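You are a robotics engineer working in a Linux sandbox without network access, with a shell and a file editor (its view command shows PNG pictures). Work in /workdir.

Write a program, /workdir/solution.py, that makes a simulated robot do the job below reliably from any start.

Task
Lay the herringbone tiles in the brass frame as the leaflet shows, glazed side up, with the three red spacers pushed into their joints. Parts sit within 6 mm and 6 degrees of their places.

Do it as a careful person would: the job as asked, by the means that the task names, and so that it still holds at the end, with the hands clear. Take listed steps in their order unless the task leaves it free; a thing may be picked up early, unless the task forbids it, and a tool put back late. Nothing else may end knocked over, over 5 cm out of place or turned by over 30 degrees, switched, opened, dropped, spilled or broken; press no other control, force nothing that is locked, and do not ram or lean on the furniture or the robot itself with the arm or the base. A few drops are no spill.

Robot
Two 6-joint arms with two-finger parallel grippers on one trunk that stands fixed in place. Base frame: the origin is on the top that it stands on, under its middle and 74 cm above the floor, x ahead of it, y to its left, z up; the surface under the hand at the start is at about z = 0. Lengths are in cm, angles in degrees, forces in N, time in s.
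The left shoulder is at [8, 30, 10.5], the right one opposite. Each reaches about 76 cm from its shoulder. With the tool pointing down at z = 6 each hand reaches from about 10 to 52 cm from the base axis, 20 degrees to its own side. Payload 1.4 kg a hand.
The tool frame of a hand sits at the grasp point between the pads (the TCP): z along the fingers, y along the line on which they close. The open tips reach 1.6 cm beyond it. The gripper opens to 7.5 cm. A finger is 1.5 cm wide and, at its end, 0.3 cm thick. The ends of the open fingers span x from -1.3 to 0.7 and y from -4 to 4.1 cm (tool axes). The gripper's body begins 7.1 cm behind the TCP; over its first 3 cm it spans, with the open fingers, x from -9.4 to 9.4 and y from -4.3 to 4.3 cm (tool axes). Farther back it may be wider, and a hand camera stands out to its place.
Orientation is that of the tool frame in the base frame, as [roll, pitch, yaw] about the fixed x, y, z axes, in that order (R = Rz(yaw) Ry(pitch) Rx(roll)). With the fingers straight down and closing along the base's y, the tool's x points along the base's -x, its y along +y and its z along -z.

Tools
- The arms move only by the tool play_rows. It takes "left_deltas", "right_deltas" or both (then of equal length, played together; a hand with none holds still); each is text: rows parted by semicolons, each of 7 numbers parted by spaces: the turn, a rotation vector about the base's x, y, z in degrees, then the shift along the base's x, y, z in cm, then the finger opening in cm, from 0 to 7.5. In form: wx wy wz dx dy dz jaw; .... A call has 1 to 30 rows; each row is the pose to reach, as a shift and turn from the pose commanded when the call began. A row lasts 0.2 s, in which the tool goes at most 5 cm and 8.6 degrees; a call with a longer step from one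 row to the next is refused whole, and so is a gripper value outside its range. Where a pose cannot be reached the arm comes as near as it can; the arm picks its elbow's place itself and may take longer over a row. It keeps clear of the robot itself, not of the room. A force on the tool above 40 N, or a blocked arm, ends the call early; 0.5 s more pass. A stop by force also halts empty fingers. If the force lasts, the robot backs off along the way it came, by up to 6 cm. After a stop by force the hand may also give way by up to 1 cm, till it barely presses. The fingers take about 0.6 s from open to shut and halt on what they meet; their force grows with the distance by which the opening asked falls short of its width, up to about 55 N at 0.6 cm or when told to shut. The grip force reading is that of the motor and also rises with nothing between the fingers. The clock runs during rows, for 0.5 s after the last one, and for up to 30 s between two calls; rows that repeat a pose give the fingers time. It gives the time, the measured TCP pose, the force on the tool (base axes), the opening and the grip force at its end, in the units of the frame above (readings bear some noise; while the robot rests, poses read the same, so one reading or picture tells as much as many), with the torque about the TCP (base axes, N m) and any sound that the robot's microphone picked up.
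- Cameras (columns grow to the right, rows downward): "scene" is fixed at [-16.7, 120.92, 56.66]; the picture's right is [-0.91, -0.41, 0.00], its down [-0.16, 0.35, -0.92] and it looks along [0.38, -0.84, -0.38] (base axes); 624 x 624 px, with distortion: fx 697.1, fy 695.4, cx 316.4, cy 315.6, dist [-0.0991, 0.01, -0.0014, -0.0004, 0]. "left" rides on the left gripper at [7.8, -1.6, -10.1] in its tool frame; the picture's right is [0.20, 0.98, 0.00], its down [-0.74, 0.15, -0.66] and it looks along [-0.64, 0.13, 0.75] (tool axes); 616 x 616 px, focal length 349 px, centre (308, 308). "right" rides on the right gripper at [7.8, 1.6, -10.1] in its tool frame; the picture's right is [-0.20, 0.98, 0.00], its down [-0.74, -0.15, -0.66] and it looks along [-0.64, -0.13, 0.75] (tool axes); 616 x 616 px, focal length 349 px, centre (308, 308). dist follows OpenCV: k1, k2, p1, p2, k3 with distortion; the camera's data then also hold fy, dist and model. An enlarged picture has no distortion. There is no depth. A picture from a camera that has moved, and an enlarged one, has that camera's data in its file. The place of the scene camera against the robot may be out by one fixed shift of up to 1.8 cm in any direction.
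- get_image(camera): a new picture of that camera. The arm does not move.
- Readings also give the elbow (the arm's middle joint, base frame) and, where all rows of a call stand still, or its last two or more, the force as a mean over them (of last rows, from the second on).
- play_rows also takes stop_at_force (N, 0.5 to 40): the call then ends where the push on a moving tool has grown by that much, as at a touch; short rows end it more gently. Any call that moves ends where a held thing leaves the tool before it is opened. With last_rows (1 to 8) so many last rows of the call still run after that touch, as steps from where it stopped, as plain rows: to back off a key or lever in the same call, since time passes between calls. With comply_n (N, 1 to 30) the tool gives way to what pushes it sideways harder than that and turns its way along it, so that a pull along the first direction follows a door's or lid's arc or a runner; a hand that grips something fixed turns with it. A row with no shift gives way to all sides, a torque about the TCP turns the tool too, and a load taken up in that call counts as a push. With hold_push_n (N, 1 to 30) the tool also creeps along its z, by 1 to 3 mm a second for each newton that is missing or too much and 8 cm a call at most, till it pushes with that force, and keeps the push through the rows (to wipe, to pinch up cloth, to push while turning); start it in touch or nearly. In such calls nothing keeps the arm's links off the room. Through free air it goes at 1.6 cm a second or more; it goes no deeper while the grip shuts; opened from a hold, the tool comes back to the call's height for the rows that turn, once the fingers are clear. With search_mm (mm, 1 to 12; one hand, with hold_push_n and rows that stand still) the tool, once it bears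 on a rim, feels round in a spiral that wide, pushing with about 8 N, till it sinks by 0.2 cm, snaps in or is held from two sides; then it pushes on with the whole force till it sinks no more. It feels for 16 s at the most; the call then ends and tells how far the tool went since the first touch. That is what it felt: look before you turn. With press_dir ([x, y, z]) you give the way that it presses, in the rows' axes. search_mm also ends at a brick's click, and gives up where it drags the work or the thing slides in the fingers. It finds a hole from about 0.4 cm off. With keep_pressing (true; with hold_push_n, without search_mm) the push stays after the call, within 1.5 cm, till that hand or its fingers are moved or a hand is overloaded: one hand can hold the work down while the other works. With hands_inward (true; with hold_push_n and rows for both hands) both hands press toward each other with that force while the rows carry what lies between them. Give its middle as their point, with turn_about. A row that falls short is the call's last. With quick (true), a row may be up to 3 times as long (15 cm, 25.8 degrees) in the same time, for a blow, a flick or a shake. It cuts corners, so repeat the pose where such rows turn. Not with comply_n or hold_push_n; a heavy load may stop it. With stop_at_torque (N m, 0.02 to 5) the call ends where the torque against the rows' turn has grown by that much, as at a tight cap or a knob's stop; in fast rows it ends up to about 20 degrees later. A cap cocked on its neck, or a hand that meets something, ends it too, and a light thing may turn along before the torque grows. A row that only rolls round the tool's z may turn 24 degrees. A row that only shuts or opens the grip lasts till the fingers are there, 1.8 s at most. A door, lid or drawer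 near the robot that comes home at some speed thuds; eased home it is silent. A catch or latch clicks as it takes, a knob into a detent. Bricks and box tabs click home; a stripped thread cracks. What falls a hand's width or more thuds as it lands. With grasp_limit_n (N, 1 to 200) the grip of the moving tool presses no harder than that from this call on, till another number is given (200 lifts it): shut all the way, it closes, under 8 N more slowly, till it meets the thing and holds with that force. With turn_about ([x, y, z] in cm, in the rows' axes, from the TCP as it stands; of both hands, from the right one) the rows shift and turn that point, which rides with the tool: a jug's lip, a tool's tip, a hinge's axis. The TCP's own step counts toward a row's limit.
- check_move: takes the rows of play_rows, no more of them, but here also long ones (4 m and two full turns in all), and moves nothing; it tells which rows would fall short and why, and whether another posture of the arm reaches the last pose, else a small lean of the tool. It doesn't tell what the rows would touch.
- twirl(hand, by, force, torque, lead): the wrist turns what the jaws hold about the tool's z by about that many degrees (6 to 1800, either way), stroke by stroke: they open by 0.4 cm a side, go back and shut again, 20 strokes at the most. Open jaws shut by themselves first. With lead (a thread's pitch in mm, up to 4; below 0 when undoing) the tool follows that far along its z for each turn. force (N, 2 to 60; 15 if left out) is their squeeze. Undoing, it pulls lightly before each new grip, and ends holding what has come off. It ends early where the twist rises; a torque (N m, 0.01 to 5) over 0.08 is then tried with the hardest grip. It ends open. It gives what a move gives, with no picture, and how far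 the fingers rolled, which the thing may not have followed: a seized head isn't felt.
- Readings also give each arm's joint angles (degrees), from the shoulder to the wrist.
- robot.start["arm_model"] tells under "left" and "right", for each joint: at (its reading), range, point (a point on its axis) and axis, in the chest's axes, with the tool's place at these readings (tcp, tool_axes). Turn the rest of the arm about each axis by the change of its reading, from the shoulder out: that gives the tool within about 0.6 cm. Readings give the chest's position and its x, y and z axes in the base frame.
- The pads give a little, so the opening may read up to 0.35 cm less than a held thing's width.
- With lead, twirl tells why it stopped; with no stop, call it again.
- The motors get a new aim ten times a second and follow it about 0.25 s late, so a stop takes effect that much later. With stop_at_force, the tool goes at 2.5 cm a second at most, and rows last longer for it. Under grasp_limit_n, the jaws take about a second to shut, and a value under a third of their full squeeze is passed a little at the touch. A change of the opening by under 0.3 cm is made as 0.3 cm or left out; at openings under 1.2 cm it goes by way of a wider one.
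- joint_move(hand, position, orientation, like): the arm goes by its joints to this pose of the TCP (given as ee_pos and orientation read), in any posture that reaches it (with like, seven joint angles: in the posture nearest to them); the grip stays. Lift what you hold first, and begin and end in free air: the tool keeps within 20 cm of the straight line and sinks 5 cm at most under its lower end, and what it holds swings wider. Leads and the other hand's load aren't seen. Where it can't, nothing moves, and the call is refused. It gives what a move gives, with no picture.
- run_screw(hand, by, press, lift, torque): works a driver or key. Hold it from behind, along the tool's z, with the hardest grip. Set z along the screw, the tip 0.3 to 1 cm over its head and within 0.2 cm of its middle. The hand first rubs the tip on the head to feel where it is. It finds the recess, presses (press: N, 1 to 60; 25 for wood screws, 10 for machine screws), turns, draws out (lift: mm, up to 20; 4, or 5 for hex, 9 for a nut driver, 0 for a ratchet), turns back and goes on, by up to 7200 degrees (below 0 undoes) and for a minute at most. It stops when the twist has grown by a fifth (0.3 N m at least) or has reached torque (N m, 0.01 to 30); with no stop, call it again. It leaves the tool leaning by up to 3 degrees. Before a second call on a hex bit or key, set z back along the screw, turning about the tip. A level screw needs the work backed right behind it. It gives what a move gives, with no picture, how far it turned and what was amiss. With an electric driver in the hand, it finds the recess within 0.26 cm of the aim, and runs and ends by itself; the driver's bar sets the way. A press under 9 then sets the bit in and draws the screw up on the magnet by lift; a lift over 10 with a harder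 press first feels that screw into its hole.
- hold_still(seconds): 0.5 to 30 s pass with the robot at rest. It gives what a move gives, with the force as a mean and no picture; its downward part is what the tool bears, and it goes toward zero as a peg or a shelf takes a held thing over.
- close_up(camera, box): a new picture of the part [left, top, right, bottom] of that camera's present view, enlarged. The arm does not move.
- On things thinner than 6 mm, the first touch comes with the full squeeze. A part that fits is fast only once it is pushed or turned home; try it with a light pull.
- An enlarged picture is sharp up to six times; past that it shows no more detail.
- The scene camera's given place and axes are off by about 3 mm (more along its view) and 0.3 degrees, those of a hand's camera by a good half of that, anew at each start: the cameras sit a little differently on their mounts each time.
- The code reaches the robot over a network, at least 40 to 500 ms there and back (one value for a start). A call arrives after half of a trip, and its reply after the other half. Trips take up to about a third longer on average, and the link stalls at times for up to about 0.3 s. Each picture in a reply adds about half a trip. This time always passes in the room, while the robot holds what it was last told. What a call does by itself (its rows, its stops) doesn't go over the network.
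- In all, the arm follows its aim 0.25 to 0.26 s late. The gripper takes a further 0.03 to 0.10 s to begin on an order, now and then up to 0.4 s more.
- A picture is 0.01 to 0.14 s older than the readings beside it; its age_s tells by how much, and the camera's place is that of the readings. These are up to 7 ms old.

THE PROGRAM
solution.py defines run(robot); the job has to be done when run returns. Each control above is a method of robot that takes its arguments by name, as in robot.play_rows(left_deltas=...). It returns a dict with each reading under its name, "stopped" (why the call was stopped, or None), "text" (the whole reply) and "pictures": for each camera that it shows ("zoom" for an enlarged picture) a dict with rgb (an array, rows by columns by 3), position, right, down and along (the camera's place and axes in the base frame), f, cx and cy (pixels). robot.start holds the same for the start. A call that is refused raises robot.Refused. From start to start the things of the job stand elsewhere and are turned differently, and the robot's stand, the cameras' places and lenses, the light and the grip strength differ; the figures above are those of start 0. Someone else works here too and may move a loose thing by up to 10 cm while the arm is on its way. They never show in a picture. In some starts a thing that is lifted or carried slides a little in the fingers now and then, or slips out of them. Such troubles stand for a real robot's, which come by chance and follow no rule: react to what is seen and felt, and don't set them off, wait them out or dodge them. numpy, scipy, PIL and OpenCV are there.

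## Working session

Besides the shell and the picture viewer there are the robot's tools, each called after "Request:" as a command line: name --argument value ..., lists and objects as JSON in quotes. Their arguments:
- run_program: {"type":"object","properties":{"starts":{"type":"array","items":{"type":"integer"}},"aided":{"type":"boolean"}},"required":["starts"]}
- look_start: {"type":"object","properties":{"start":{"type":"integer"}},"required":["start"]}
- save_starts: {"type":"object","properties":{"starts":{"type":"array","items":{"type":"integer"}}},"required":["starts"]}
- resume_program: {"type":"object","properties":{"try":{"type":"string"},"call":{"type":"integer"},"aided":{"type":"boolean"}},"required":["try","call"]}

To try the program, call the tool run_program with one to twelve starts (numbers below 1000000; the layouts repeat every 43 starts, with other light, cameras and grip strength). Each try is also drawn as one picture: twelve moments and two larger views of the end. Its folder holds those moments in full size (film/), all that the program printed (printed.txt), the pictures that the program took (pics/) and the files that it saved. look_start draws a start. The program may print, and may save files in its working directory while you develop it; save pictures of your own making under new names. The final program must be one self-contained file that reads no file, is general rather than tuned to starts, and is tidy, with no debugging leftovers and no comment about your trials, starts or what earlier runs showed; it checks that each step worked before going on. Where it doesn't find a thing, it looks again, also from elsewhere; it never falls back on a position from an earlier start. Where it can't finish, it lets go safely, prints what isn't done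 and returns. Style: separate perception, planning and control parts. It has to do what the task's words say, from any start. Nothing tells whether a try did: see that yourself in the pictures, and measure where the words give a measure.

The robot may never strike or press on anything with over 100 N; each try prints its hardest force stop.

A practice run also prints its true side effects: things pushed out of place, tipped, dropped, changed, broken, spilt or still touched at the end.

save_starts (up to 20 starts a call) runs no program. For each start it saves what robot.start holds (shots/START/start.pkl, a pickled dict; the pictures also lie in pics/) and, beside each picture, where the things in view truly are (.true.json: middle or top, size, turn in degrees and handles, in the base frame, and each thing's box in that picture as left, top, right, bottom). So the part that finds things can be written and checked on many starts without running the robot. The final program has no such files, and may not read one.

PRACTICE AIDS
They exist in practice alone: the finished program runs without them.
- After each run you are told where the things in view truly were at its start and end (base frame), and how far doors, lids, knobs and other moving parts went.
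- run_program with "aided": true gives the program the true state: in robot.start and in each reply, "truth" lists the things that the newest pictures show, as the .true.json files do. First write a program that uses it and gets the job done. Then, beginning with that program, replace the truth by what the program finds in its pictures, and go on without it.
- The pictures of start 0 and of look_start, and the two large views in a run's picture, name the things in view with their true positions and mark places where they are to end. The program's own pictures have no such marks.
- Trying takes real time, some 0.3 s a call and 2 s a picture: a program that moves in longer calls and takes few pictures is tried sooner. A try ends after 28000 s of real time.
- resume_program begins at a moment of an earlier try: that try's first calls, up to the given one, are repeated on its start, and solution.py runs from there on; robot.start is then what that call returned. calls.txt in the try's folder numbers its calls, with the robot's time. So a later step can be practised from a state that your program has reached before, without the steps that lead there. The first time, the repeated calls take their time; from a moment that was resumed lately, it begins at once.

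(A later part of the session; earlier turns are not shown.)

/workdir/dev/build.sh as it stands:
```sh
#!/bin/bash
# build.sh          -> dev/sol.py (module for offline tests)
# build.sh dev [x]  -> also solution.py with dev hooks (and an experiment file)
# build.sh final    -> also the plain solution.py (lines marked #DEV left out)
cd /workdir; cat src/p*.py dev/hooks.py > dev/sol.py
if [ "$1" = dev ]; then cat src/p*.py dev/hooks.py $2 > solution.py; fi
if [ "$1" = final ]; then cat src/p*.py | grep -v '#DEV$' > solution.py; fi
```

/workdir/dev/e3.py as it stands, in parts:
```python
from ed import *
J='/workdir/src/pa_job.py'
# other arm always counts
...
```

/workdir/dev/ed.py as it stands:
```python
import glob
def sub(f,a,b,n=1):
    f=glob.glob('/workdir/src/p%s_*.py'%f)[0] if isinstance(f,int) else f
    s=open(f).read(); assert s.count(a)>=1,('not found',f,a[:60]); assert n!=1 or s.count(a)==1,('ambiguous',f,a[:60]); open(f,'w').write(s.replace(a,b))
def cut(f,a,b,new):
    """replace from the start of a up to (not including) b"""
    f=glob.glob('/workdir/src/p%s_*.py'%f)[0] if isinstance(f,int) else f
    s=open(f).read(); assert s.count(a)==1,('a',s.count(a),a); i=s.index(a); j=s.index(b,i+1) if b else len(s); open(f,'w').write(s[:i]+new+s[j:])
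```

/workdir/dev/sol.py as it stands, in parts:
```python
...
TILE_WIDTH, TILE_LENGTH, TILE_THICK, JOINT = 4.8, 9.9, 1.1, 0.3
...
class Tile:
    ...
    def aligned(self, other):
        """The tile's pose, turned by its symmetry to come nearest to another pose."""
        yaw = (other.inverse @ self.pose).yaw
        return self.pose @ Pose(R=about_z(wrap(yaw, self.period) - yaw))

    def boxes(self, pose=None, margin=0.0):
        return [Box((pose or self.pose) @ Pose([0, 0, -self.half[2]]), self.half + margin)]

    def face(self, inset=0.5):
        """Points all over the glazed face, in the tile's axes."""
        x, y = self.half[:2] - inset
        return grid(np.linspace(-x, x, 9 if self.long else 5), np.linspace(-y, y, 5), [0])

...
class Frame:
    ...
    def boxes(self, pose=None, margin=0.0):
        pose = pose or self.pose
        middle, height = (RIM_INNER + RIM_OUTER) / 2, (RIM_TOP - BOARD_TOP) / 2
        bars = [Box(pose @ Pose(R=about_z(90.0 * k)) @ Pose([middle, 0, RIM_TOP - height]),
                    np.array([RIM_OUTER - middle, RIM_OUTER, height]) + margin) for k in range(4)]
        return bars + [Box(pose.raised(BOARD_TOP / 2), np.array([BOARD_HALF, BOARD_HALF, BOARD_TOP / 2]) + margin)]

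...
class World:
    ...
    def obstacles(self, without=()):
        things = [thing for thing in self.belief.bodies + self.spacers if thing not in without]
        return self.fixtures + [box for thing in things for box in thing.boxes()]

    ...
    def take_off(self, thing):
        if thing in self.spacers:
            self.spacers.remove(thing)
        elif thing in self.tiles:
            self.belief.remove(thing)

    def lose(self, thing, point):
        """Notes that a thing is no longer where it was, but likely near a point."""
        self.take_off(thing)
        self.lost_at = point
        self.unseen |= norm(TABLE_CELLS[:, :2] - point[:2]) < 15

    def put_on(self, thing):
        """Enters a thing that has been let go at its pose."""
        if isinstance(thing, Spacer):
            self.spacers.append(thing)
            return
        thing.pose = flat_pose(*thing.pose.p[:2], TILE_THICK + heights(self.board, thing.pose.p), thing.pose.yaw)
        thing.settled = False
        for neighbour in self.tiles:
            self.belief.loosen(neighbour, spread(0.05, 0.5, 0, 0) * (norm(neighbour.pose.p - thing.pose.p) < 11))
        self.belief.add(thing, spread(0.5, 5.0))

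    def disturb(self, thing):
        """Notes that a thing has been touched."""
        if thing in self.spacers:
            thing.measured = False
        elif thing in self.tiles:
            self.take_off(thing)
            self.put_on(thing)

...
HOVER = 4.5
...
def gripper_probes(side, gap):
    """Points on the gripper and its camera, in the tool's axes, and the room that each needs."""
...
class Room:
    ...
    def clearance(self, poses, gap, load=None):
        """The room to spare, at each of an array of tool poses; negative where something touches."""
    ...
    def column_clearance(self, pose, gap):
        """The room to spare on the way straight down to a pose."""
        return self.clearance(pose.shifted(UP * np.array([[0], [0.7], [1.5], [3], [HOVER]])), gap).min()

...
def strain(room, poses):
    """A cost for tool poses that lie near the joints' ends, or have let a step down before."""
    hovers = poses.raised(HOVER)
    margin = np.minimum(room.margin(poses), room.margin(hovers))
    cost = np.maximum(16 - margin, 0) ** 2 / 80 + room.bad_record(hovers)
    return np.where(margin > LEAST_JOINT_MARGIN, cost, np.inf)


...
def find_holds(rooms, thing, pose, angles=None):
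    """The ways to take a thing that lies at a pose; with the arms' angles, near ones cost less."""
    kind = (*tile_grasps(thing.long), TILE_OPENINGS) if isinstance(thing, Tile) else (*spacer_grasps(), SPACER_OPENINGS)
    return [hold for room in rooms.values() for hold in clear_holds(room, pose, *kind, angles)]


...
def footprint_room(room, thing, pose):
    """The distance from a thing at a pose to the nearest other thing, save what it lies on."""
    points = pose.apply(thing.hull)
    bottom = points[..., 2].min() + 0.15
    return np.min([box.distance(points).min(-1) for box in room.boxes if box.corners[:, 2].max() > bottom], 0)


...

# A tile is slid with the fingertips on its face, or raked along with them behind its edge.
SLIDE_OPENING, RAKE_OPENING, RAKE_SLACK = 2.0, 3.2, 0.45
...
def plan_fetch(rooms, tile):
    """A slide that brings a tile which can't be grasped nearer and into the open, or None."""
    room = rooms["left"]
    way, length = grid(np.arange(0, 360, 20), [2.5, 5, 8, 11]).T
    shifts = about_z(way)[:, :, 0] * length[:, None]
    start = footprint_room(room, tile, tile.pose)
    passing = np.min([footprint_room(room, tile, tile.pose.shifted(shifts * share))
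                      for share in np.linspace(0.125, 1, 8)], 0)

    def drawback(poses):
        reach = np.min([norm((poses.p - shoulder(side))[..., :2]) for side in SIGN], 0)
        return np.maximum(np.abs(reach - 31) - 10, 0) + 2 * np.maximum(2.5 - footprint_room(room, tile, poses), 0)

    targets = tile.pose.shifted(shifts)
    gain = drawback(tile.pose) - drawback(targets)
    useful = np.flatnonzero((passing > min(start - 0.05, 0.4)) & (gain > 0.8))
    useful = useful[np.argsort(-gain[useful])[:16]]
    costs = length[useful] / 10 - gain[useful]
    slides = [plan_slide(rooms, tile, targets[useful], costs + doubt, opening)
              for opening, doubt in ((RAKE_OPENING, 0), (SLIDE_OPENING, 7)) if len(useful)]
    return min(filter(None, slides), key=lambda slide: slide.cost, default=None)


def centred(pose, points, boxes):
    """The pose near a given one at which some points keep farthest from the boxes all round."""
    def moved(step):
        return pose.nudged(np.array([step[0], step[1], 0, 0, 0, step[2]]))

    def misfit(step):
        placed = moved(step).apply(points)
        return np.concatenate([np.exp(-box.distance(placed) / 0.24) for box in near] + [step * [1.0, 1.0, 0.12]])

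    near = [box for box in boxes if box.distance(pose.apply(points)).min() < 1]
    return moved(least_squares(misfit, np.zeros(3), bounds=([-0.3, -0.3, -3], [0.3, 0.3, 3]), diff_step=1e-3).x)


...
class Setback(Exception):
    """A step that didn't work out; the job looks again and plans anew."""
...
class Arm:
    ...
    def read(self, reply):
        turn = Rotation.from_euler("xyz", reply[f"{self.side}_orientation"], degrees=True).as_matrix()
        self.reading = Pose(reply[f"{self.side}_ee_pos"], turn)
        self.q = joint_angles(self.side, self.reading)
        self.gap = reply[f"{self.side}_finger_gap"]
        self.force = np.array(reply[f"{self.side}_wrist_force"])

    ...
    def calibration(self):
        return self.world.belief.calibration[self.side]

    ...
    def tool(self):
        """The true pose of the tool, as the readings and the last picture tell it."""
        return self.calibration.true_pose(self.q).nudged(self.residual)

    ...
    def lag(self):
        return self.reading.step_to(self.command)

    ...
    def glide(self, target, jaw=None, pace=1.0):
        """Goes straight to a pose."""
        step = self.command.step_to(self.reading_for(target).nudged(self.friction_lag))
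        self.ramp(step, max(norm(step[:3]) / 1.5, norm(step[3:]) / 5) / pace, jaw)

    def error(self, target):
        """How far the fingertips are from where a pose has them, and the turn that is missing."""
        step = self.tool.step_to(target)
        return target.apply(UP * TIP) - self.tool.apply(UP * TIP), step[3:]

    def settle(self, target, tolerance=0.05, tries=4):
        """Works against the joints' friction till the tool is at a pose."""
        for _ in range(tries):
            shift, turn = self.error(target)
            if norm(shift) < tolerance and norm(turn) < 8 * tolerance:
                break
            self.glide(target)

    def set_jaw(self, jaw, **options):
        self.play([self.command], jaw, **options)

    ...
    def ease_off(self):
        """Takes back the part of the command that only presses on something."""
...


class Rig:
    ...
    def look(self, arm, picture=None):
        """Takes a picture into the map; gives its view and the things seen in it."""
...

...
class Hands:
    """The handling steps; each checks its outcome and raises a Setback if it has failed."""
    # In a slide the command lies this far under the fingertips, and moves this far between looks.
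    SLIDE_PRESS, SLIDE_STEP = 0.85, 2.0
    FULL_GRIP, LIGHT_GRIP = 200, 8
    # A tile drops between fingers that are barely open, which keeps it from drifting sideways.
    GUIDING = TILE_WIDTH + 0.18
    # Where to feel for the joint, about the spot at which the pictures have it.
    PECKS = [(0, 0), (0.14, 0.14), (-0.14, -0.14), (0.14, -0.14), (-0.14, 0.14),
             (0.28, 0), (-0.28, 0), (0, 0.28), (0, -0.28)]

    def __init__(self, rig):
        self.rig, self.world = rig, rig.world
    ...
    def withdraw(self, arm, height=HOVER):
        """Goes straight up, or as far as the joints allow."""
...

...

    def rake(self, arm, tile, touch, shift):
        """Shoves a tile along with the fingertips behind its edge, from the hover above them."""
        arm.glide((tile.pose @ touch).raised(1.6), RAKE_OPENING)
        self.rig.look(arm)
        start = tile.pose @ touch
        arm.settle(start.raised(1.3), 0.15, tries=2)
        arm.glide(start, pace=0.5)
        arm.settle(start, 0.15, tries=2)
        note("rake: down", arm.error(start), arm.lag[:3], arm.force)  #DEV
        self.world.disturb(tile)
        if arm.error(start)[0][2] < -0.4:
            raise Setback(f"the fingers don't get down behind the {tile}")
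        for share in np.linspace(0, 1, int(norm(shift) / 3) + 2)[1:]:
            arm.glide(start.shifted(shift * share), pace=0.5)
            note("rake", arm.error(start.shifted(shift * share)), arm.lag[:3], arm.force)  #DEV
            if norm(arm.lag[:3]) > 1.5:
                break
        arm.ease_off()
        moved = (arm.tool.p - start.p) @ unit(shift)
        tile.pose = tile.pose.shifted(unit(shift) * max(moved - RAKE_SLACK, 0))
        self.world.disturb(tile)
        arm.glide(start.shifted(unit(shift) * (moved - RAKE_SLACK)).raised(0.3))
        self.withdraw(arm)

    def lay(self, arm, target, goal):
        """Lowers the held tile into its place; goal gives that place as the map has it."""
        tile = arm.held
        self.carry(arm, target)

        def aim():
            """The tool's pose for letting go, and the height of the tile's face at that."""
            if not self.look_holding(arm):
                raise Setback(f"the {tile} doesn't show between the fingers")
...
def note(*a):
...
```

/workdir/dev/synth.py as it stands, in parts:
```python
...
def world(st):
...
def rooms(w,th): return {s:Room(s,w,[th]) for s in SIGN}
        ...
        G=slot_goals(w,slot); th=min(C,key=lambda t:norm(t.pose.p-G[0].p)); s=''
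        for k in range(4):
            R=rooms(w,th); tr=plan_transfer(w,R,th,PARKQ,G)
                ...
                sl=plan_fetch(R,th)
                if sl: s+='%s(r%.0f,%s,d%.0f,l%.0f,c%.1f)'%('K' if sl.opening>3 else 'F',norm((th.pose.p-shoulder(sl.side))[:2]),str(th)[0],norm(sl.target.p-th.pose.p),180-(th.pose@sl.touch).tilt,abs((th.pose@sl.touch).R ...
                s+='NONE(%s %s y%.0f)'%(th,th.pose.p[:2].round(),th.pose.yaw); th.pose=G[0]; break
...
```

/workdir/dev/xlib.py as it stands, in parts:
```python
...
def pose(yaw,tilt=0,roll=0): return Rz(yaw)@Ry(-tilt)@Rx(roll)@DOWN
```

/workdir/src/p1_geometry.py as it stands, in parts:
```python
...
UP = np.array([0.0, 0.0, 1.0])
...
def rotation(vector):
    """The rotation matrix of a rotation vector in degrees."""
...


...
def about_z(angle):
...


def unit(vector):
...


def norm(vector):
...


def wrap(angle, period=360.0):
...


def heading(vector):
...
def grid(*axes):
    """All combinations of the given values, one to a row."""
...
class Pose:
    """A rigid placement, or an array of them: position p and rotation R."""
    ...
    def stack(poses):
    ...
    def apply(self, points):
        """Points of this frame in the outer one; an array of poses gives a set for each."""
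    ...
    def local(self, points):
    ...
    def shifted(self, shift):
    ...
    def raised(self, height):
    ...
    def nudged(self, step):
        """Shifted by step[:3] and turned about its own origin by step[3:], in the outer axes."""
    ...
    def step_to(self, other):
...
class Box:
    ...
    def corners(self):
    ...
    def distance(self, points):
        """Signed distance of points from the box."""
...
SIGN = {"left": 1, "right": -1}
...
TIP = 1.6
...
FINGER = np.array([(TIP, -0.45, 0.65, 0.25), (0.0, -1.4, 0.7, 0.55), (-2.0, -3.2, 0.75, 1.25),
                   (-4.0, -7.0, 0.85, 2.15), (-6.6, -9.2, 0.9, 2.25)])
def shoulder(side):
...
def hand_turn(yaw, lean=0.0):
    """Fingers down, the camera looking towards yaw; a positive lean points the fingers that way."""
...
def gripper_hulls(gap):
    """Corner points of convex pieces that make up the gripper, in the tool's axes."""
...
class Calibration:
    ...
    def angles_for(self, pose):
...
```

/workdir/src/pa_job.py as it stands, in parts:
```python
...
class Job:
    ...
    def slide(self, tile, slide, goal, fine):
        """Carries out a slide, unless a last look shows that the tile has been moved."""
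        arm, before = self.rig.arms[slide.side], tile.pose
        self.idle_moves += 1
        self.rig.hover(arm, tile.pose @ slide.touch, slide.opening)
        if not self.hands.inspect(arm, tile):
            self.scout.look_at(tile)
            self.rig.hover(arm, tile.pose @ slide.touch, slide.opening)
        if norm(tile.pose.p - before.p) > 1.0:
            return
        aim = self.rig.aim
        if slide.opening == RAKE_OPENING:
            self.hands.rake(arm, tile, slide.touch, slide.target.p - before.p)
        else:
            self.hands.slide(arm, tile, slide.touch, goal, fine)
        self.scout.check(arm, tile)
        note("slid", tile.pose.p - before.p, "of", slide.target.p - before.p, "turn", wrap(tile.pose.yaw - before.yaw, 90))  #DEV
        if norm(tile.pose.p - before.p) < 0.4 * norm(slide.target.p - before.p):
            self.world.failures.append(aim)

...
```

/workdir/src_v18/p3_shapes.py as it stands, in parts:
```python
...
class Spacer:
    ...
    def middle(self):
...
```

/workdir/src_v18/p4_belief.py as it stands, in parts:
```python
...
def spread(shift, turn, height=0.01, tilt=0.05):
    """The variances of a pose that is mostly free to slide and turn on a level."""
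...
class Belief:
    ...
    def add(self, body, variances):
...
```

```bash
cd /workdir/dev; cat > e4.py <<'E'
from ed import *
J='/workdir/src/pa_job.py'
cut(7,'# A tile is slid with the fingertips on its face','def centred(','''# A tile is slid with the fingertips on its face, raked with them behind its edge, or towed between them.
SLIDE_OPENING, RAKE_OPENING, TOW_OPENING = 2.0, 3.2, 6.6
RAKE_SLACK, TIP_LEVEL = 0.45, 0.3 - TILE_THICK
# Touch is the tool's pose in the tile's axes; the target is the tile's pose at the end.
Slide = namedtuple("Slide", "side touch opening target cost")


def standing(spots, turns, opening):
    """Tool poses that have the lowest part of the fingertips at some spots."""
    tips = Pose(R=turns).apply(grid(FINGER[0, 1:3], np.array([-0.5, 0.5]) * (opening + 2 * FINGER[0, 3]), [TIP]))
    bearing = tips[:, :, 2:] < tips[:, :, 2:].min(1, keepdims=True) + 0.01
    return Pose(spots - (tips * bearing).sum(1) / bearing.sum(1), turns)


def presses(tile, outward):
    """Tool poses with the fingertips on a tile's face, and their costs.

    Like rakes and tows they are in the tile's axes, in which outward is the heading away from the arm.
    Rolled on its side the hand can lean farther and so reach farther, but only one finger bears.
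    """
    spots = grid([0, -2, 2, -3.3, 3.3, -4, 4] if tile.long else [0, -0.9, 0.9, -1.5, 1.5], [0, -0.9, 0.9, -1.5, 1.5], [0])
    attitudes = np.vstack([grid([0, -25, 25, -60, 60, -90, 90], [0, 14, 26, 36], [0]),
                           grid([0, -25, 25], [44, 50, 55], [-90, 90])])
    k, j = grid(range(len(spots)), range(len(attitudes))).astype(int).T
    turn, lean, roll = attitudes[j].T
    margin = (tile.half - np.abs(spots[k]))[:, :2].min(1)
    cost = norm(spots[k]) / 2 + np.abs(turn) / 100 + lean / 30 + np.abs(roll) / 30 + 4 * (margin < 1.2)
    return standing(spots[k], hand_turn(outward + turn, lean) @ about_z(roll), SLIDE_OPENING), cost


def rakes(tile, outward, shift):
    """Tool poses with the fingertips behind a tile that is to go by a shift, and their costs.

    The tile keeps its course best where the fingers stand side by side across it.
    """
    turn, lean = grid(np.arange(-108, 109, 12), [0, 14, 26, 33, 37, 40, 43, -15]).T
    tools = standing(UP * TIP_LEVEL, hand_turn(outward + turn, lean), RAKE_OPENING)
    fingers = tools.apply(gripper_probes("left", RAKE_OPENING)[0][:96])
    backs = -np.arange(2.0, 9.0, 0.15)[:, None] * unit(shift)
    free = tile.boxes(Pose())[0].distance(fingers[:, None] + backs[:, None]).min(-1) > RAKE_SLACK
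    cost = 1 + np.abs(turn) / 100 + np.abs(lean) / 30 + norm(shift) * 0.8 * (tools.R[:, :, 1] @ unit(shift)) ** 2
    return tools.shifted(backs[free.argmax(1)]), cost


def tows(tile):
    """Tool poses for pinching a tile across its width, even askew and at its very end, and their costs."""
    yaw, skew, lean, inset = grid(np.arange(0, 360, 180 if tile.long else 90), [0, -6, 6, -12, 12, -18, 18],
                                  [14, 26, 33, 37, 40, 43], [2.0, 1.3, 0.7]).T
    offset = tile.half[0] - inset - tile.half[1] * np.tan(np.radians(np.abs(skew)))
    spots = UP * TIP_LEVEL - about_z(yaw)[:, :, 0] * offset[:, None]
    return standing(spots, hand_turn(yaw + skew, lean), TOW_OPENING), np.abs(skew) / 12 + lean / 30 + 1 / inset


def plan_slide(rooms, tile, targets, costs, opening=SLIDE_OPENING):
    """The best way to bring a tile to one of some poses along the table, with the fingers at an opening."""
    options = []
    for (side, room), (target, extra) in itertools.product(rooms.items(), zip(targets, costs)):
        outward = heading(-tile.pose.local(shoulder(side)))
        touch, cost = (presses(tile, outward) if opening == SLIDE_OPENING else tows(tile) if opening == TOW_OPENING
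                       else rakes(tile, outward, tile.pose.local(target.p)))
        cost = cost + extra + strain(room, tile.pose @ touch) + strain(room, target @ touch)
        usable = np.flatnonzero(np.isfinite(cost))
        if len(usable):
            usable = usable[room.clearance((tile.pose @ touch[usable]).raised(0.15), opening) > 0]
        options += [Slide(side, touch[k], opening, target, cost[k]) for k in usable]
    for slide in sorted(options, key=lambda option: option.cost)[:300]:
        start, end = tile.pose @ slide.touch, slide.target @ slide.touch
        way = Pose.stack([start.nudged(share * start.step_to(end)).raised(0.15) for share in np.linspace(0, 1, 9)])
        room = rooms[slide.side]
        if room.clearance(way, opening).min() > 0 and room.column_clearance(way[0], opening) > 0:
            return slide
    return None


def plan_fetch(rooms, tile):
    """A slide that brings a tile which can't be grasped nearer and into the open, or None."""
    room, lengths = rooms["left"], [2.5, 5, 8, 11]
    way, length = grid(np.arange(0, 360, 15), lengths).T
    shifts = about_z(way)[:, :, 0] * length[:, None]
    start = footprint_room(room, tile, tile.pose)
    passing = np.min([footprint_room(room, tile, tile.pose.shifted(shifts * share))
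                      for share in np.linspace(0.125, 1, 8)], 0)

    def drawback(poses):
        reach = np.min([norm((poses.p - shoulder(side))[..., :2]) for side in SIGN], 0)
        return np.maximum(np.abs(reach - 31) - 10, 0) + 2 * np.maximum(2.5 - footprint_room(room, tile, poses), 0)

    targets = tile.pose.shifted(shifts)
    gain = (drawback(tile.pose) - drawback(targets)) * (passing > min(start - 0.05, 0.4))
    costs = length / 10 - gain
    best = np.arange(0, len(way), len(lengths)) + costs.reshape(-1, len(lengths)).argmin(1)
    best = best[gain[best] > 0.8]
    slides = [plan_slide(rooms, tile, targets[best], costs[best] + doubt, opening)
              for opening, doubt in ((TOW_OPENING, 0), (RAKE_OPENING, 0), (SLIDE_OPENING, 12)) if len(best)]
    return min(filter(None, slides), key=lambda slide: slide.cost, default=None)


''')
cut(9,'    def rake(self, arm, tile, touch, shift):','    def lay(self','''    def drag(self, arm, tile, touch, opening, shift):
        """Rakes or tows a tile along the table, from the hover above it."""
        slack = RAKE_SLACK if opening == RAKE_OPENING else 0.0
        arm.glide((tile.pose @ touch).raised(1.6), opening)
        self.rig.look(arm)
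        start = tile.pose @ touch
        arm.settle(start.raised(1.3), 0.15, tries=2)
        arm.glide(start, pace=0.5)
        arm.settle(start, 0.15, tries=2)
        note("drag: down", arm.error(start), arm.lag[:3], arm.force)  #DEV
        self.world.disturb(tile)
        if arm.error(start)[0][2] < -0.4:
            raise Setback(f"the fingers don't get down beside the {tile}")
        if opening == TOW_OPENING:
            arm.set_jaw(0.0, grasp_limit_n=self.TOWING_GRIP)
            note("drag: shut", arm.gap)  #DEV
        try:
            for share in np.linspace(0, 1, int(norm(shift) / 3) + 2)[1:]:
                if arm.gap < 2 or norm(arm.lag[:3]) > 1.5:
                    break
                arm.glide(start.shifted(shift * share), pace=0.5)
                note("drag", arm.error(start.shifted(shift * share)), arm.lag[:3], arm.force, arm.gap)  #DEV
            arm.ease_off()
        finally:
            arm.set_jaw(opening)
        moved = unit(shift) * max((arm.tool.p - start.p) @ unit(shift) - slack, 0)
        tile.pose = tile.pose.shifted(moved)
        self.world.disturb(tile)
        arm.glide(start.shifted(moved).raised(0.4))
        self.withdraw(arm)

''')
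sub(9,'FULL_GRIP, LIGHT_GRIP = 200, 8','FULL_GRIP, TOWING_GRIP, LIGHT_GRIP = 200, 15, 8')
sub(J,'''        if slide.opening == RAKE_OPENING:
            self.hands.rake(arm, tile, slide.touch, slide.target.p - before.p)
        else:
            self.hands.slide(arm, tile, slide.touch, goal, fine)
''','''        if slide.opening == SLIDE_OPENING:
            self.hands.slide(arm, tile, slide.touch, goal, fine)
        else:
            self.hands.drag(arm, tile, slide.touch, slide.opening, slide.target.p - before.p)
''')
E
python e4.py; ./build.sh; sed -i "s/'K' if sl.opening>3 else 'F'/'T' if sl.opening>6 else 'K' if sl.opening>3 else 'F'/" synth.py
(OMP_NUM_THREADS=1 python synth.py 0 22 > s1.txt 2>&1) & OMP_NUM_THREADS=1 python synth.py 22 43 > s2.txt 2>&1; wait; cat s1.txt s2.txt | grep -E "noway|NONE|F|K|T|Error"
```

```text
2 l0 l16 l0 l8 l0 l0 l0 l0 K(r49,l,d11,l26,c0.1)l0 l24 5s
7 F(r69,s,d11,l50,c0.3)r24 r0 l0r0 r0 r16 r0 r8 r0 r8 r8 S0:r0 6s
10 l32l0 l0 l0 l16 NONE(long teal tile [36. 32.] y175) l8 l0 l-10 l0 r0l0 S46:l0 S29:l-15 5s
12 l16 r8 T(r59,s,d8,l43,c0.3)l24r8 r8 r16 r8 l8 r0 l0 r0 S0:l15 S108:l78>30,r0 S30:l15 6s
14 l8 r16 l24 l8 K(r19,l,d3,l0,c0.0)r8 r-22 l-10 r0 l0 r0 S0:l0 S8:l0 S108:l78>30,r0 10s
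16 r8 r0 l0r0 r8 r0 r0 K(r57,l,d3,l40,c0.3)K(r55,l,d11,l40,c0.4)l-10r0 r0 r0 S0:r-30 5s
18 l24 r8 r8 r8 r8 r0 F(r58,l,d5,l36,c0.0)l32r0 r16 l8 r24 4s
22 T(r63,s,d11,l40,c0.5)l32r0 r8 l0r0 r0 r0 r0 r0 r0 r24 r8 S0:l0>30,r-30 S8:l15>30,r-15 12s
28 F(r60,s,d8,l36,c0.1)l24 r8 l0r8 r8 l16 r8 F(r58,l,d8,l36,c0.7)l-22l8 r-10 l0 r0 S0:l-15 S29:r0 8s
36 l0 l24 T(r60,s,d11,l37,c0.9)l24 l0 l-22 l0 l8 l32l0 S108:l90>30,l15 S29:l0 S108:l43R>109,r-70>30,l0 10s
42 T(r62,s,d8,l43,c0.9)r32r0 r0 F(r63,s,d11,l44,c0.6)l24r0 r0 r0 r0 r-10 r0 r16 r8 S0:r0 S30:l0>30,r0 13s
```

```bash
cd /workdir/dev; cat > t46.py <<'E'
from synth import *
from PIL import Image
np.set_printoptions(precision=1,suppress=True,linewidth=200)
ims=[]
for st in (18,28,42,7):
    w=world(st); im=np.full((500,500,3),255,np.uint8)
    far=[t for t in w.tiles if min(norm((t.pose.p-shoulder(s))[:2]) for s in SIGN)>57]; c=np.mean([t.pose.p for t in far],0)
    def px(P): return np.round(np.stack([250-(P[:,1]-c[1])*8,200-(P[:,0]-c[0])*8],1)).astype(np.int32)
    for b in w.obstacles(): cv2.polylines(im,[cv2.convexHull(px(b.corners))],True,(0,0,0) if b.corners[:,2].max()<4 else (255,0,0),1)
    for th in far:
        R=rooms(w,th)
        if find_holds(R,th,th.pose): continue
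        print(st,th,th.pose.p,round(th.pose.yaw))
        for side,room in R.items():
            touch,cost=tows(th); P=th.pose@touch
            m=np.minimum(room.margin(P),room.margin(P.raised(HOVER))); cl=room.clearance(P.raised(.15),TOW_OPENING)
            k=np.argmax(np.minimum((m-2.5)/10,cl))
            if m[k]>-15: print('   tow',side,'m %.1f c %.2f'%(m[k],cl[k]),'lean %.0f'%(180-P[k].tilt),room.calibration.angles_for(P[k]))
        sl=plan_fetch(R,th)
        if sl:
            cv2.arrowedLine(im,*[tuple(p) for p in px(np.array([th.pose.p,sl.target.p]))],(0,0,255),1)
            for h in gripper_hulls(sl.opening): cv2.polylines(im,[cv2.convexHull(px((th.pose@sl.touch).apply(h)))],True,(0,160,0),1)
    ims.append(im)
Image.fromarray(np.vstack([np.hstack(ims[:2]),np.hstack(ims[2:])])).save('m.png')
E
OMP_NUM_THREADS=1 python t46.py
```

```text
18 long teal tile [62.2 15.   1.1] 44
   tow left m 17.1 c -0.13 lean 40 [ 23.5  51.7  58.6  41.1 119.2  41.8]
28 long teal tile [61.9 14.6  1.1] -119
28 square teal tile [65.4 25.1  1.1] 151
   tow left m 11.3 c -0.14 lean 37 [ 4.1 54.5 53.9 34.8 85.8 -5.5]
42 square teal tile [63.8 -7.1  1.1] -128
   tow right m 11.8 c 0.33 lean 43 [ 19.8  56.2  53.5  28.2  80.4 -10.5]
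42 square teal tile [62.   2.2  1.1] -175
   tow left m 3.1 c -0.13 lean 40 [ 29.8  58.3  47.7  36.2 104.4  17.9]
   tow right m 1.7 c -0.85 lean 43 [31.4 60.1 46.2 31.  95.7  6.2]
7 square teal tile [66.4 -2.8  1.1] -144
```

View /workdir/dev/m.png

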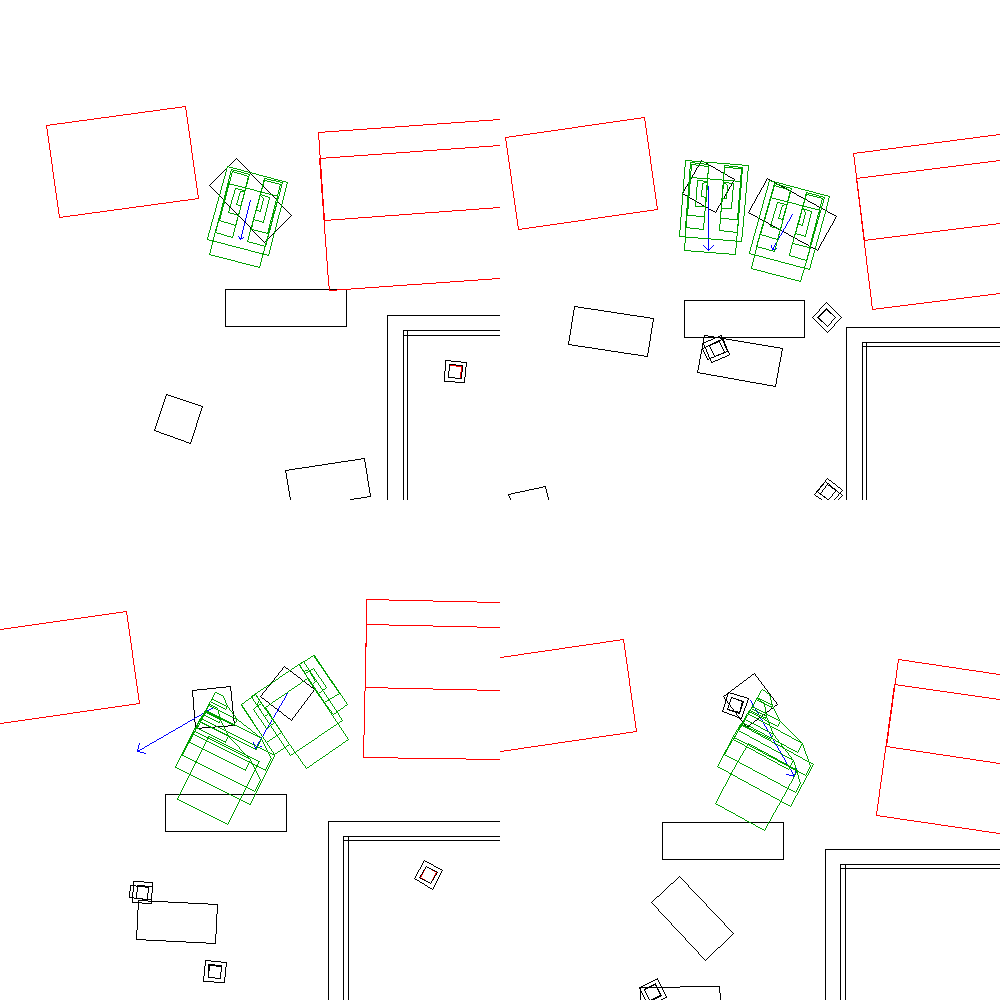

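```bash
cd /workdir/dev; cat > e5.py <<'E'
from ed import *
cut(7,'def rakes(','    turn, lean = grid(np.arange(-108','''def rakes(tile, outward, course):
    """Tool poses with the fingertips behind a tile that is to go on a course, and their costs.

    The tile keeps its course best where the fingers stand side by side across it.
    """
    way = about_z(course)[:, 0]
''')
sub(7,'[:, None] * unit(shift)\n','[:, None] * way\n')
sub(7,'norm(shift) * 0.8 * (tools.R[:, :, 1] @ unit(shift)) ** 2','6 * (tools.R[:, :, 1] @ way) ** 2')
cut(7,'def plan_slide(','def plan_fetch(','''def plan_slide(rooms, tile, targets, costs, opening=SLIDE_OPENING):
    """The best way to bring a tile to one of some poses along the table, with the fingers at an opening."""
    def clear(room, tools):
        return room.clearance(tools.raised(0.15 if opening == SLIDE_OPENING else 0.35), opening) > 0

    @lru_cache
    def beginnings(side, course):
        outward = heading(-tile.pose.local(shoulder(side)))
        touch, cost = (presses(tile, outward) if opening == SLIDE_OPENING else
                       rakes(tile, outward, course) if opening == RAKE_OPENING else tows(tile))
        cost = cost + strain(rooms[side], tile.pose @ touch)
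        usable = np.flatnonzero(np.isfinite(cost))
        usable = usable[clear(rooms[side], tile.pose @ touch[usable])] if len(usable) else usable
        return touch[usable], cost[usable]

    best = Slide(None, None, opening, None, np.inf)
    for j, (side, room) in itertools.product(np.argsort(costs), rooms.items()):
        if costs[j] > best.cost:
            break
        touch, cost = beginnings(side, round(heading(tile.pose.local(targets[j].p))) * (opening == RAKE_OPENING))
        cost = cost + costs[j] + strain(room, targets[j] @ touch)
        for k in np.argsort(cost)[:30]:
            if cost[k] >= best.cost:
                break
            start, end = tile.pose @ touch[k], targets[j] @ touch[k]
            way = [start.nudged(share * start.step_to(end)) for share in np.linspace(0, 1, 9)]
            if clear(room, Pose.stack(way + [start.raised(height) for height in (1, 2.5, HOVER)])).all():
                best = Slide(side, touch[k], opening, targets[j], cost[k])
    return best if best.side else None


''')
sub(7,'''    room, lengths = rooms["left"], [2.5, 5, 8, 11]
    way, length = grid(np.arange(0, 360, 15), lengths).T
''','''    room = rooms["left"]
    way, length = grid(np.arange(0, 360, 15), [2.5, 4, 6, 8, 11]).T
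''')
cut(7,'    gain = (drawback(tile.pose) - drawback(targets))','    return min(filter(None, slides)','''    gain = drawback(tile.pose) - drawback(targets)
    useful = (passing > min(start - 0.05, 0.4)) & (gain > 0.8)
    slides = [plan_slide(rooms, tile, targets[useful], (length / 10 - gain)[useful] + doubt, opening)
              for opening, doubt in ((TOW_OPENING, 0), (RAKE_OPENING, 0), (SLIDE_OPENING, 12))]
''')
E
python e5.py; ./build.sh
(for s in 2 7 10 12 14 16; do OMP_NUM_THREADS=1 python synth.py $s $((s+1)); done > s1.txt 2>&1) & (for s in 18 22 28 36 42; do OMP_NUM_THREADS=1 python synth.py $s $((s+1)); done > s2.txt 2>&1); wait; cat s1.txt s2.txt
```

```text
2 l0 l16 l0 l8 l0 l0 l0 l0 K(r49,l,d11,l26,c0.1)l0 l24 3s
7 F(r69,s,d11,l50,c0.3)r24 r0 l0r0 r0 r16 r0 r8 r0 r8 r8 S0:r0 5s
10 l32l0 l0 l0 l16 NONE(long teal tile [36. 32.] y175) l8 l0 l-10 l0 r0l0 S46:l0 S29:l-15 5s
12 l16 r8 T(r59,s,d8,l43,c0.5)l24r8 r8 r16 r8 l8 r0 l0 r0 S0:l15 S108:l78>30,r0 S30:l15 6s
14 l8 r16 l24 l8 K(r19,l,d3,l0,c0.0)r8 r-22 l-10 r0 l0 r0 S0:l0 S8:l0 S108:l78>30,r0 7s
16 r8 r0 l0r0 r8 r0 r0 K(r57,l,d4,l40,c0.2)NONE(long teal tile [57. 15.] y67) r0 r0 S0:r-30 4s
18 l24 r8 r8 r8 r8 r0 K(r58,l,d3,l43,c0.2)K(r56,l,d3,l40,c0.1)l-22r0 r16 l8 r24 6s
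22 T(r63,s,d11,l40,c0.5)l32r0 r8 l0r0 r0 r0 r0 r0 r0 r24 r8 S0:l0>30,r-30 S8:l15>30,r-15 10s
28 F(r60,s,d8,l36,c0.1)l24 r8 l0r8 r8 l16 r8 K(r58,l,d4,l40,c0.0)K(r54,l,d8,l37,c0.5)l-22l8 r-10 l0 r0 S0:l-15 S29:r0 7s
36 l0 l24 T(r60,s,d11,l40,c0.9)l24 l0 l-22 l0 l8 l32l0 S108:l90>30,l15 S29:l0 S108:l43R>109,r-70>30,l0 10s
42 T(r62,s,d6,l40,c0.6)r32r0 r0 T(r63,s,d11,l40,c0.8)l24r0 r0 r0 r0 r-10 r0 r16 r8 S0:r0 S30:l0>30,r0 9s
```

```bash
cd /workdir/dev; cat > t47.py <<'E'
from synth import *
import sol
from PIL import Image
np.set_printoptions(precision=1,suppress=True,linewidth=200)
w=world(16); w.spacers=[]
th=max(w.tiles,key=lambda t:t.pose.p[0]*t.long); R=rooms(w,th); sl=plan_fetch(R,th); th.pose=sl.target; print(th.pose.p,[(str(t),t.pose.p) for t in w.tiles if t is not th and norm(t.pose.p-th.pose.p)<20])
o=sol.plan_slide
def ps(rooms,tile,targets,costs,opening):
    r=o(rooms,tile,targets,costs,opening); print(opening,[(round(heading(t-tile.pose.p)),round(norm(t-tile.pose.p)),round(c,1)) for t,c in zip(targets.p,costs)][:20],r and (r.cost,r.target.p)); return r
sol.plan_slide=ps
sol.plan_fetch(rooms(w,th),th)
im=np.full((500,500,3),255,np.uint8); c=th.pose.p
def px(P): return np.round(np.stack([250-(P[:,1]-c[1])*8,200-(P[:,0]-c[0])*8],1)).astype(np.int32)
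for b in w.obstacles(): cv2.polylines(im,[cv2.convexHull(px(b.corners))],True,(0,0,0) if b.corners[:,2].max()<4 else (255,0,0),1)
Image.fromarray(im).save('m.png')
E
OMP_NUM_THREADS=1 python t47.py
```

```text
[57.3 14.6  1.1] []
6.6 [] None
3.2 [] None
2.0 [] None
```

View /workdir/dev/m.png

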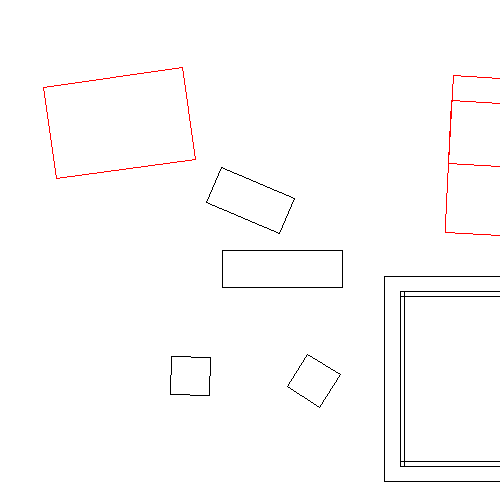

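```bash
cd /workdir/dev; cat > e6.py <<'E'
from ed import *
J='/workdir/src/pa_job.py'
cut(7,'def rakes(','    fingers = tools.apply(gripper_probes','''def rakes(tile, outward, course, aside):
    """Tool poses with the fingertips behind a tile that is to go on a course, and their costs.

    The tile keeps its course best where the fingers stand side by side across it.
    To turn it, only one finger pushes, aside of its middle.
    """
    way = about_z(course)[:, 0]
    turn, lean = grid(np.arange(-108, 109, 12), [0, 14, 26, 33, 37, 40, 43, -15]).T
    turns = hand_turn(outward + turn, lean)
    along = aside + np.sign(aside) * np.abs(turns[:, 0, 1]) * RAKE_OPENING / 2
    tools = standing(UP * TIP_LEVEL + np.outer(along, [1, 0, 0]), turns, RAKE_OPENING)
''')
sub(7,'6 * (tools.R[:, :, 1] @ way) ** 2','6 * (turns[:, :, 1] @ way) ** 2')
sub(7,'def plan_slide(rooms, tile, targets, costs, opening=SLIDE_OPENING):','def plan_slide(rooms, tile, targets, costs, opening=SLIDE_OPENING, aside=0.0):')
sub(7,'rakes(tile, outward, course) if','rakes(tile, outward, course, aside) if')
cut(7,'def plan_fetch(','def centred(','''def shoved(tile, shifts, aside):
    """The poses that a tile passes through as it is pushed by each of some shifts, aside of its middle."""
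    poses, steps, gyration = tile.pose.shifted(0 * shifts), 8, 3.7
    for _ in range(steps):
        lever = poses.R[:, :, 0] * aside
        turn = np.cross(lever, shifts / steps) * UP / (gyration ** 2 + aside ** 2)
        poses = Pose(poses.p + shifts / steps - np.cross(turn, lever), rotation(np.degrees(turn)) @ poses.R)
        yield poses


def drawback(room, tile, poses):
    """How awkward a tile is to take at some poses: too far or too near, far and broadside, or hemmed in."""
    costs = []
    for side in SIGN:
        out = (poses.p - shoulder(side))[..., :2]
        broadside = np.maximum(np.abs(wrap(poses.yaw - heading(out), 180)) - 25, 0) * tile.long
        costs.append(np.maximum(np.abs(norm(out) - 31) - 10, 0) + np.clip(norm(out) - 44, 0, 10) * broadside / 70)
    return np.min(costs, 0) + 2 * np.maximum(2.5 - footprint_room(room, tile, poses), 0)


def plan_fetch(rooms, tile):
    """A slide that makes a tile easier to take, or None."""
    room, slides = rooms["left"], []
    straight, turning = grid(np.arange(0, 360, 15), [2.5, 4, 6, 8, 11]), grid([75, 90, 105, 255, 270, 285], [2.5, 4.5])
    kinds = [(straight, TOW_OPENING, 0, 0), (straight, RAKE_OPENING, 0, 0), (straight, SLIDE_OPENING, 0, 12)]
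    kinds += [(turning, RAKE_OPENING, aside, 0) for aside in (3.3, -3.3) if tile.long]
    for moves, opening, aside, doubt in kinds:
        shifts = about_z(tile.pose.yaw + moves[:, 0])[:, :, 0] * moves[:, 1:]
        way = list(shoved(tile, shifts, aside))
        passing = np.min([footprint_room(room, tile, poses) for poses in way], 0)
        gain = drawback(room, tile, tile.pose) - drawback(room, tile, way[-1])
        useful = (passing > min(footprint_room(room, tile, tile.pose) - 0.05, 0.4)) & (gain > 0.8)
        costs = moves[:, 1] / 10 - gain + doubt
        slides.append(plan_slide(rooms, tile, tile.pose.shifted(shifts[useful]), costs[useful], opening, aside))
    return min(filter(None, slides), key=lambda slide: slide.cost, default=None)


''')
sub(7,"# Touch is the tool's pose in the tile's axes; the target is the tile's pose at the end.","# Touch is the tool's pose in the tile's axes; the target is where the tile ends if it goes with the tool.")
sub(5,'''    def put_on(self, thing):
        """Enters a thing that has been let go at its pose."""''','''    def put_on(self, thing, doubt=1.0):
        """Enters a thing that has been let go at about its pose."""''')
sub(5,'self.belief.add(thing, spread(0.5, 5.0))','self.belief.add(thing, spread(0.5 * doubt, 5.0 * doubt))')
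sub(5,'def disturb(self, thing):','def disturb(self, thing, doubt=1.0):')
sub(5,'''            self.take_off(thing)
            self.put_on(thing)''','''            self.take_off(thing)
            self.put_on(thing, doubt)''')
sub(9,'''        tile.pose = tile.pose.shifted(moved)
        self.world.disturb(tile)
''','''        tile.pose = tile.pose.shifted(moved)
        self.world.disturb(tile, doubt=5.0)
''')
sub(J,'''        if norm(tile.pose.p - before.p) < 0.4 * norm(slide.target.p - before.p):
''','''        moved = norm(tile.aligned(before).apply(tile.face()) - before.apply(tile.face())).max()
        if moved < 0.4 * norm(slide.target.p - before.p):
''')
E
python e6.py; ./build.sh; sed -n '/^class Tile/,/^class Frame/p' ../src/p3_shapes.py | head -70; cat ../src/p4_belief.py | sed -n 5,85p
```

```text
def spread(shift, turn, height=0.01, tilt=0.05):
    """The variances of a pose that is mostly free to slide and turn on a level."""
    return np.array([shift, shift, height, tilt, tilt, turn]) ** 2


class Belief:
    """A Kalman filter over both arms' calibrations and the poses of the frame and the tiles."""
    WOBBLE = np.repeat([0.1, 0.25], 3) ** 2

    def __init__(self, calibration=None):
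        self.calibration = calibration or {side: Calibration(side) for side in SIGN}
        self.bodies = []
        self.covariance = np.diag(np.tile(Calibration.SPREAD ** 2, 2))

    def rows(self, part):
        size = len(Calibration.SPREAD)
        if isinstance(part, str):
            return np.arange(size) + size * list(SIGN).index(part)
        return np.arange(6) + 2 * size + 6 * self.bodies.index(part)

    def add(self, body, variances):
        self.bodies.append(body)
        self.covariance = np.pad(self.covariance, (0, 6))
        self.loosen(body, variances)

    def remove(self, body):
        rows = self.rows(body)
        self.covariance = np.delete(np.delete(self.covariance, rows, 0), rows, 1)
        self.bodies.remove(body)

    def loosen(self, part, variances):
        rows = self.rows(part)
        self.covariance[rows, rows] += variances

    def relate(self, side, q, bodies):
        """How the poses of a tool and some bodies depend on the state, and their covariance."""
        link = np.zeros((6 + 6 * len(bodies), len(self.covariance)))
        link[:6, self.rows(side)] = self.calibration[side].jacobian(q)
        for k, body in enumerate(bodies):
            link[6 * k + 6:6 * k + 12, self.rows(body)] = np.eye(6)
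        covariance = link @ self.covariance @ link.T
        covariance[:6, :6] += np.diag(self.WOBBLE)
        return link, covariance

    def absorb(self, link, before, change, after):
        """Takes over a change of the linked values and of their covariance."""
        gain = self.covariance @ link.T @ np.linalg.inv(before)
        step = gain @ change
        self.covariance = self.covariance - gain @ (before - after) @ gain.T
        self.covariance = (self.covariance + self.covariance.T) / 2
        for side, calibration in self.calibration.items():
            calibration.values = calibration.values + step[self.rows(side)]
        for body in self.bodies:
            body.pose = body.pose.nudged(step[self.rows(body)])

    def doubts(self, side, q, bodies):
        """How unsure each body's place is, in cm, as seen from a tool."""
        covariance, tool = self.relate(side, q, bodies)[1], self.calibration[side].true_pose(q)
        for k, body in enumerate(bodies):
            relative = np.zeros((3, len(covariance)))
            relative[:, :3], relative[:, 6 * k + 6:6 * k + 9] = -np.eye(3), np.eye(3)
            relative[:, 3:6] = np.radians(np.cross(np.eye(3), body.pose.p - tool.p))
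            yield np.sqrt(np.trace(relative @ covariance @ relative.T))

    def difference(self, old, new):
        """The link, covariance and value of the difference between two tiles' poses."""
        link = np.zeros((6, len(self.covariance)))
        link[:, self.rows(new)], link[:, self.rows(old)] = np.eye(6), -np.eye(6)
        covariance = link @ self.covariance @ link.T + np.diag(spread(0.1, 1.0, 0.1, 1.0))
        return link, covariance, old.pose.step_to(new.aligned(old.pose))

    def surprise(self, old, new):
        """How unlikely it is that two tiles are the same one."""
        _, covariance, difference = self.difference(old, new)
        return difference @ np.linalg.solve(covariance, difference)

    def merge(self, old, new):
        link, covariance, difference = self.difference(old, new)
        self.absorb(link, covariance, -difference, np.zeros((6, 6)))
        self.remove(new)
```

```bash
cd /workdir/dev; cat > e7.py <<'E'
from ed import *
sub(5,'''    def put_on(self, thing, doubt=1.0):
        """Enters a thing that has been let go at about its pose."""''','''    def put_on(self, thing, doubt=(0.5, 5.0)):
        """Enters a thing that has been let go at its pose, give or take a shift and a turn."""''')
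sub(5,'spread(0.5 * doubt, 5.0 * doubt)','spread(*doubt)')
sub(5,'def disturb(self, thing, doubt=1.0):','def disturb(self, thing, doubt=(0.5, 5.0)):')
sub(9,'doubt=5.0)','doubt=(0.7, 20.0))')
s=open('synth.py').read()
s=s.replace("th.pose=sl.target; continue","tt=sl.touch.apply(UP*TIP); asd=np.sign(tt[0])*3.3*(sl.opening==RAKE_OPENING and abs(tt[0])>3 and abs(unit(th.pose.local(sl.target.p))[1])>.9); s+='~'*bool(asd); th.pose=list(shoved(th,(sl.target.p-th.pose.p)[None],asd))[-1][0]; continue").replace("for k in range(4):","for k in range(6):")
open('synth.py','w').write(s)
E
python e7.py; ./build.sh
(for s in 2 7 10 12 14 16; do OMP_NUM_THREADS=1 python synth.py $s $((s+1)); done > s1.txt 2>&1) & (for s in 18 22 28 36 42; do OMP_NUM_THREADS=1 python synth.py $s $((s+1)); done > s2.txt 2>&1); wait; cat s1.txt s2.txt; grep -n -v "slide\|lay:\|pick:\|held\|insert:" ../runs/020_start12/notes.txt | tail -42 | cut -c1-170
```

```text
2 l0 l16 l0 l8 l0 l0 l0 l0 K(r49,l,d11,l26,c0.1)l0 l24 3s
7 F(r69,s,d11,l50,c0.3)r24 r0 l0r0 r0 r16 r0 r8 r0 r8 r8 S0:r0 4s
10 l32l0 l0 l0 l16 NONE(long teal tile [36. 32.] y175) l8 l0 l-10 l0 r0l0 S46:l0 S29:l-15 4s
12 l16 r8 T(r59,s,d8,l43,c0.5)l24r8 r8 r16 r8 l8 r0 l0 r0 S0:l15 S108:l78>30,r0 S30:l15 4s
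14 l8 r16 l24 l8 NONE(long teal tile [ 8. 11.] y-93) r-22 l-10 r0 l0 r0 S0:l0 S8:l0 S108:l78>30,r0 3s
16 r8 r0 l0r0 r8 r0 r0 K(r57,l,d5,l40,c0.1)~l32r0 r0 r0 S0:r-30 4s
18 l24 r8 r8 r8 r8 r0 F(r58,l,d4,l36,c0.0)l32r0 r16 l8 r24 3s
22 T(r63,s,d11,l40,c0.5)l32r0 r8 l0r0 r0 r0 r0 r0 r0 r24 r8 S0:l0>30,r-30 S8:l15>30,r-15 8s
28 F(r60,s,d8,l36,c0.1)l24 r8 l0r8 r8 l16 r8 K(r58,l,d6,l40,c0.3)K(r53,l,d4,l37,c0.1)~NONE(long teal tile [56. 21.] y-89) r-10 l0 r0 S0:l-15 S29:r0 9s
36 l0 l24 T(r60,s,d11,l40,c0.9)l24 l0 l-22 l0 l8 l32l0 S108:l90>30,l15 S29:l0 S108:l43R>109,r-70>30,l0 8s
42 T(r62,s,d6,l40,c0.2)r32r0 r0 T(r63,s,d11,l40,c0.7)l24r0 r0 r0 r0 r-10 r0 r16 r8 S0:r0 S30:l0>30,r0 8s
241:[589 p152] NUDGE square teal tile [ 0.01 -0.04  0.    0.08 -0.19 -0.15] [ 0.01  0.09 -0.   -0.08  0.19  0.19] 0.7166666666666667
255:[627 p167] nudged [ 0.06 -0.02  0.    0.08 -0.21 -0.4 ]
256:[627 p167] STEP 17
257:[631 p169] STEP 18
258:[636 p171] plan spacer [27.06 14.1   0.66] 3 left 15 3.4 0.54 True [39.44  0.7   2.25] 0.5
278:[687 p185] PLACED spacer [ 0.05 -0.01 -0.06  0.09 -1.03 -1.95]
279:[687 p185] STEP 19
280:[692 p187] STEP 20
281:[697 p189] STEP 21
282:[702 p191] plan spacer [30.32 41.78  0.8 ] 31 left 15 3.4 0.87 True [34.39 -4.37  2.28] 0.9
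298:[742 p201] PLACED spacer [-0.    0.1  -0.03 -0.13 -0.3   0.68]
299:[742 p201] STEP 22
300:[747 p203] plan spacer [42.85 27.55  1.33] 108 left 90 2.6 4.43 False [12.   -2.    1.17] 12.1
303:[755 p203] SETBACK the fingers met something on their way down to the spacer
304:[757 p203] STEP 23
305:[762 p205] STEP 24
306:[767 p207] plan spacer [42.91 27.47  1.29] 108 left 0.0 4.6 17.0 False [14.    6.    1.45] 37.5
307:[772 p209] plan spacer [42.86 27.24  1.3 ] 107 left 104 2.6 5.61 False [14.    0.    1.44] 32.0
308:[777 p211] plan spacer [42.94 27.31  1.17] 107 left 0.0 4.6 17.0 False [14.    6.    1.45] 37.5
309:[782 p213] plan spacer [42.9  27.23  1.28] 107 left 104 2.6 8.81 False [14.    0.    1.45] 35.2
310:[782 p213] SETBACK the spacer couldn't be approached
311:[783 p213] STEP 25
312:[788 p215] plan spacer [43.04 27.37  1.2 ] 107 left 0.0 4.6 17.0 False [28.   16.    1.45] 37.7
313:[793 p217] plan spacer [42.88 27.19  1.38] 107 left 90 2.6 8.2 False [12.   -2.    1.17] 15.9
314:[798 p219] plan spacer [42.89 27.48  1.3 ] 108 left 104 2.6 8.84 False [14.    0.    1.45] 35.2
319:[814 p223] STAGED spacer [13.85 -0.38  1.3 ] 108.11
320:[814 p223] STEP 26
321:[822 p225] plan spacer [13.81 -0.41  1.35] 110 right -70 3.4 2.97 False [ 40.   -28.     1.18] 11.8
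326:[843 p229] STAGED spacer [ 39.88 -27.85   0.96] 53.21
327:[843 p229] STEP 27
328:[848 p231] plan spacer [ 40.02 -27.77   1.1 ] 53 right -30 3.4 1.25 True [29.45 -9.66  2.3 ] 2.1
341:[882 p239] PLACED spacer [ 0.07 -0.56 -0.   -0.33 -0.61 -0.12]
342:[882 p239] STEP 28
343:[909 p250] SETBACK the long teal tile doesn't show where it was
344:[909 p250] STEP 29
345:[913 p251] search [36. -9.  1.] right 428
346:[913 p251] STEP 30
347:[940 p262] SETBACK the long teal tile doesn't show where it was
348:[940 p262] STEP 31
349:[944 p263] search [33. -6.  1.] right 442
350:[944 p263] STEP 32
351:[954 p270] STEP 33
```

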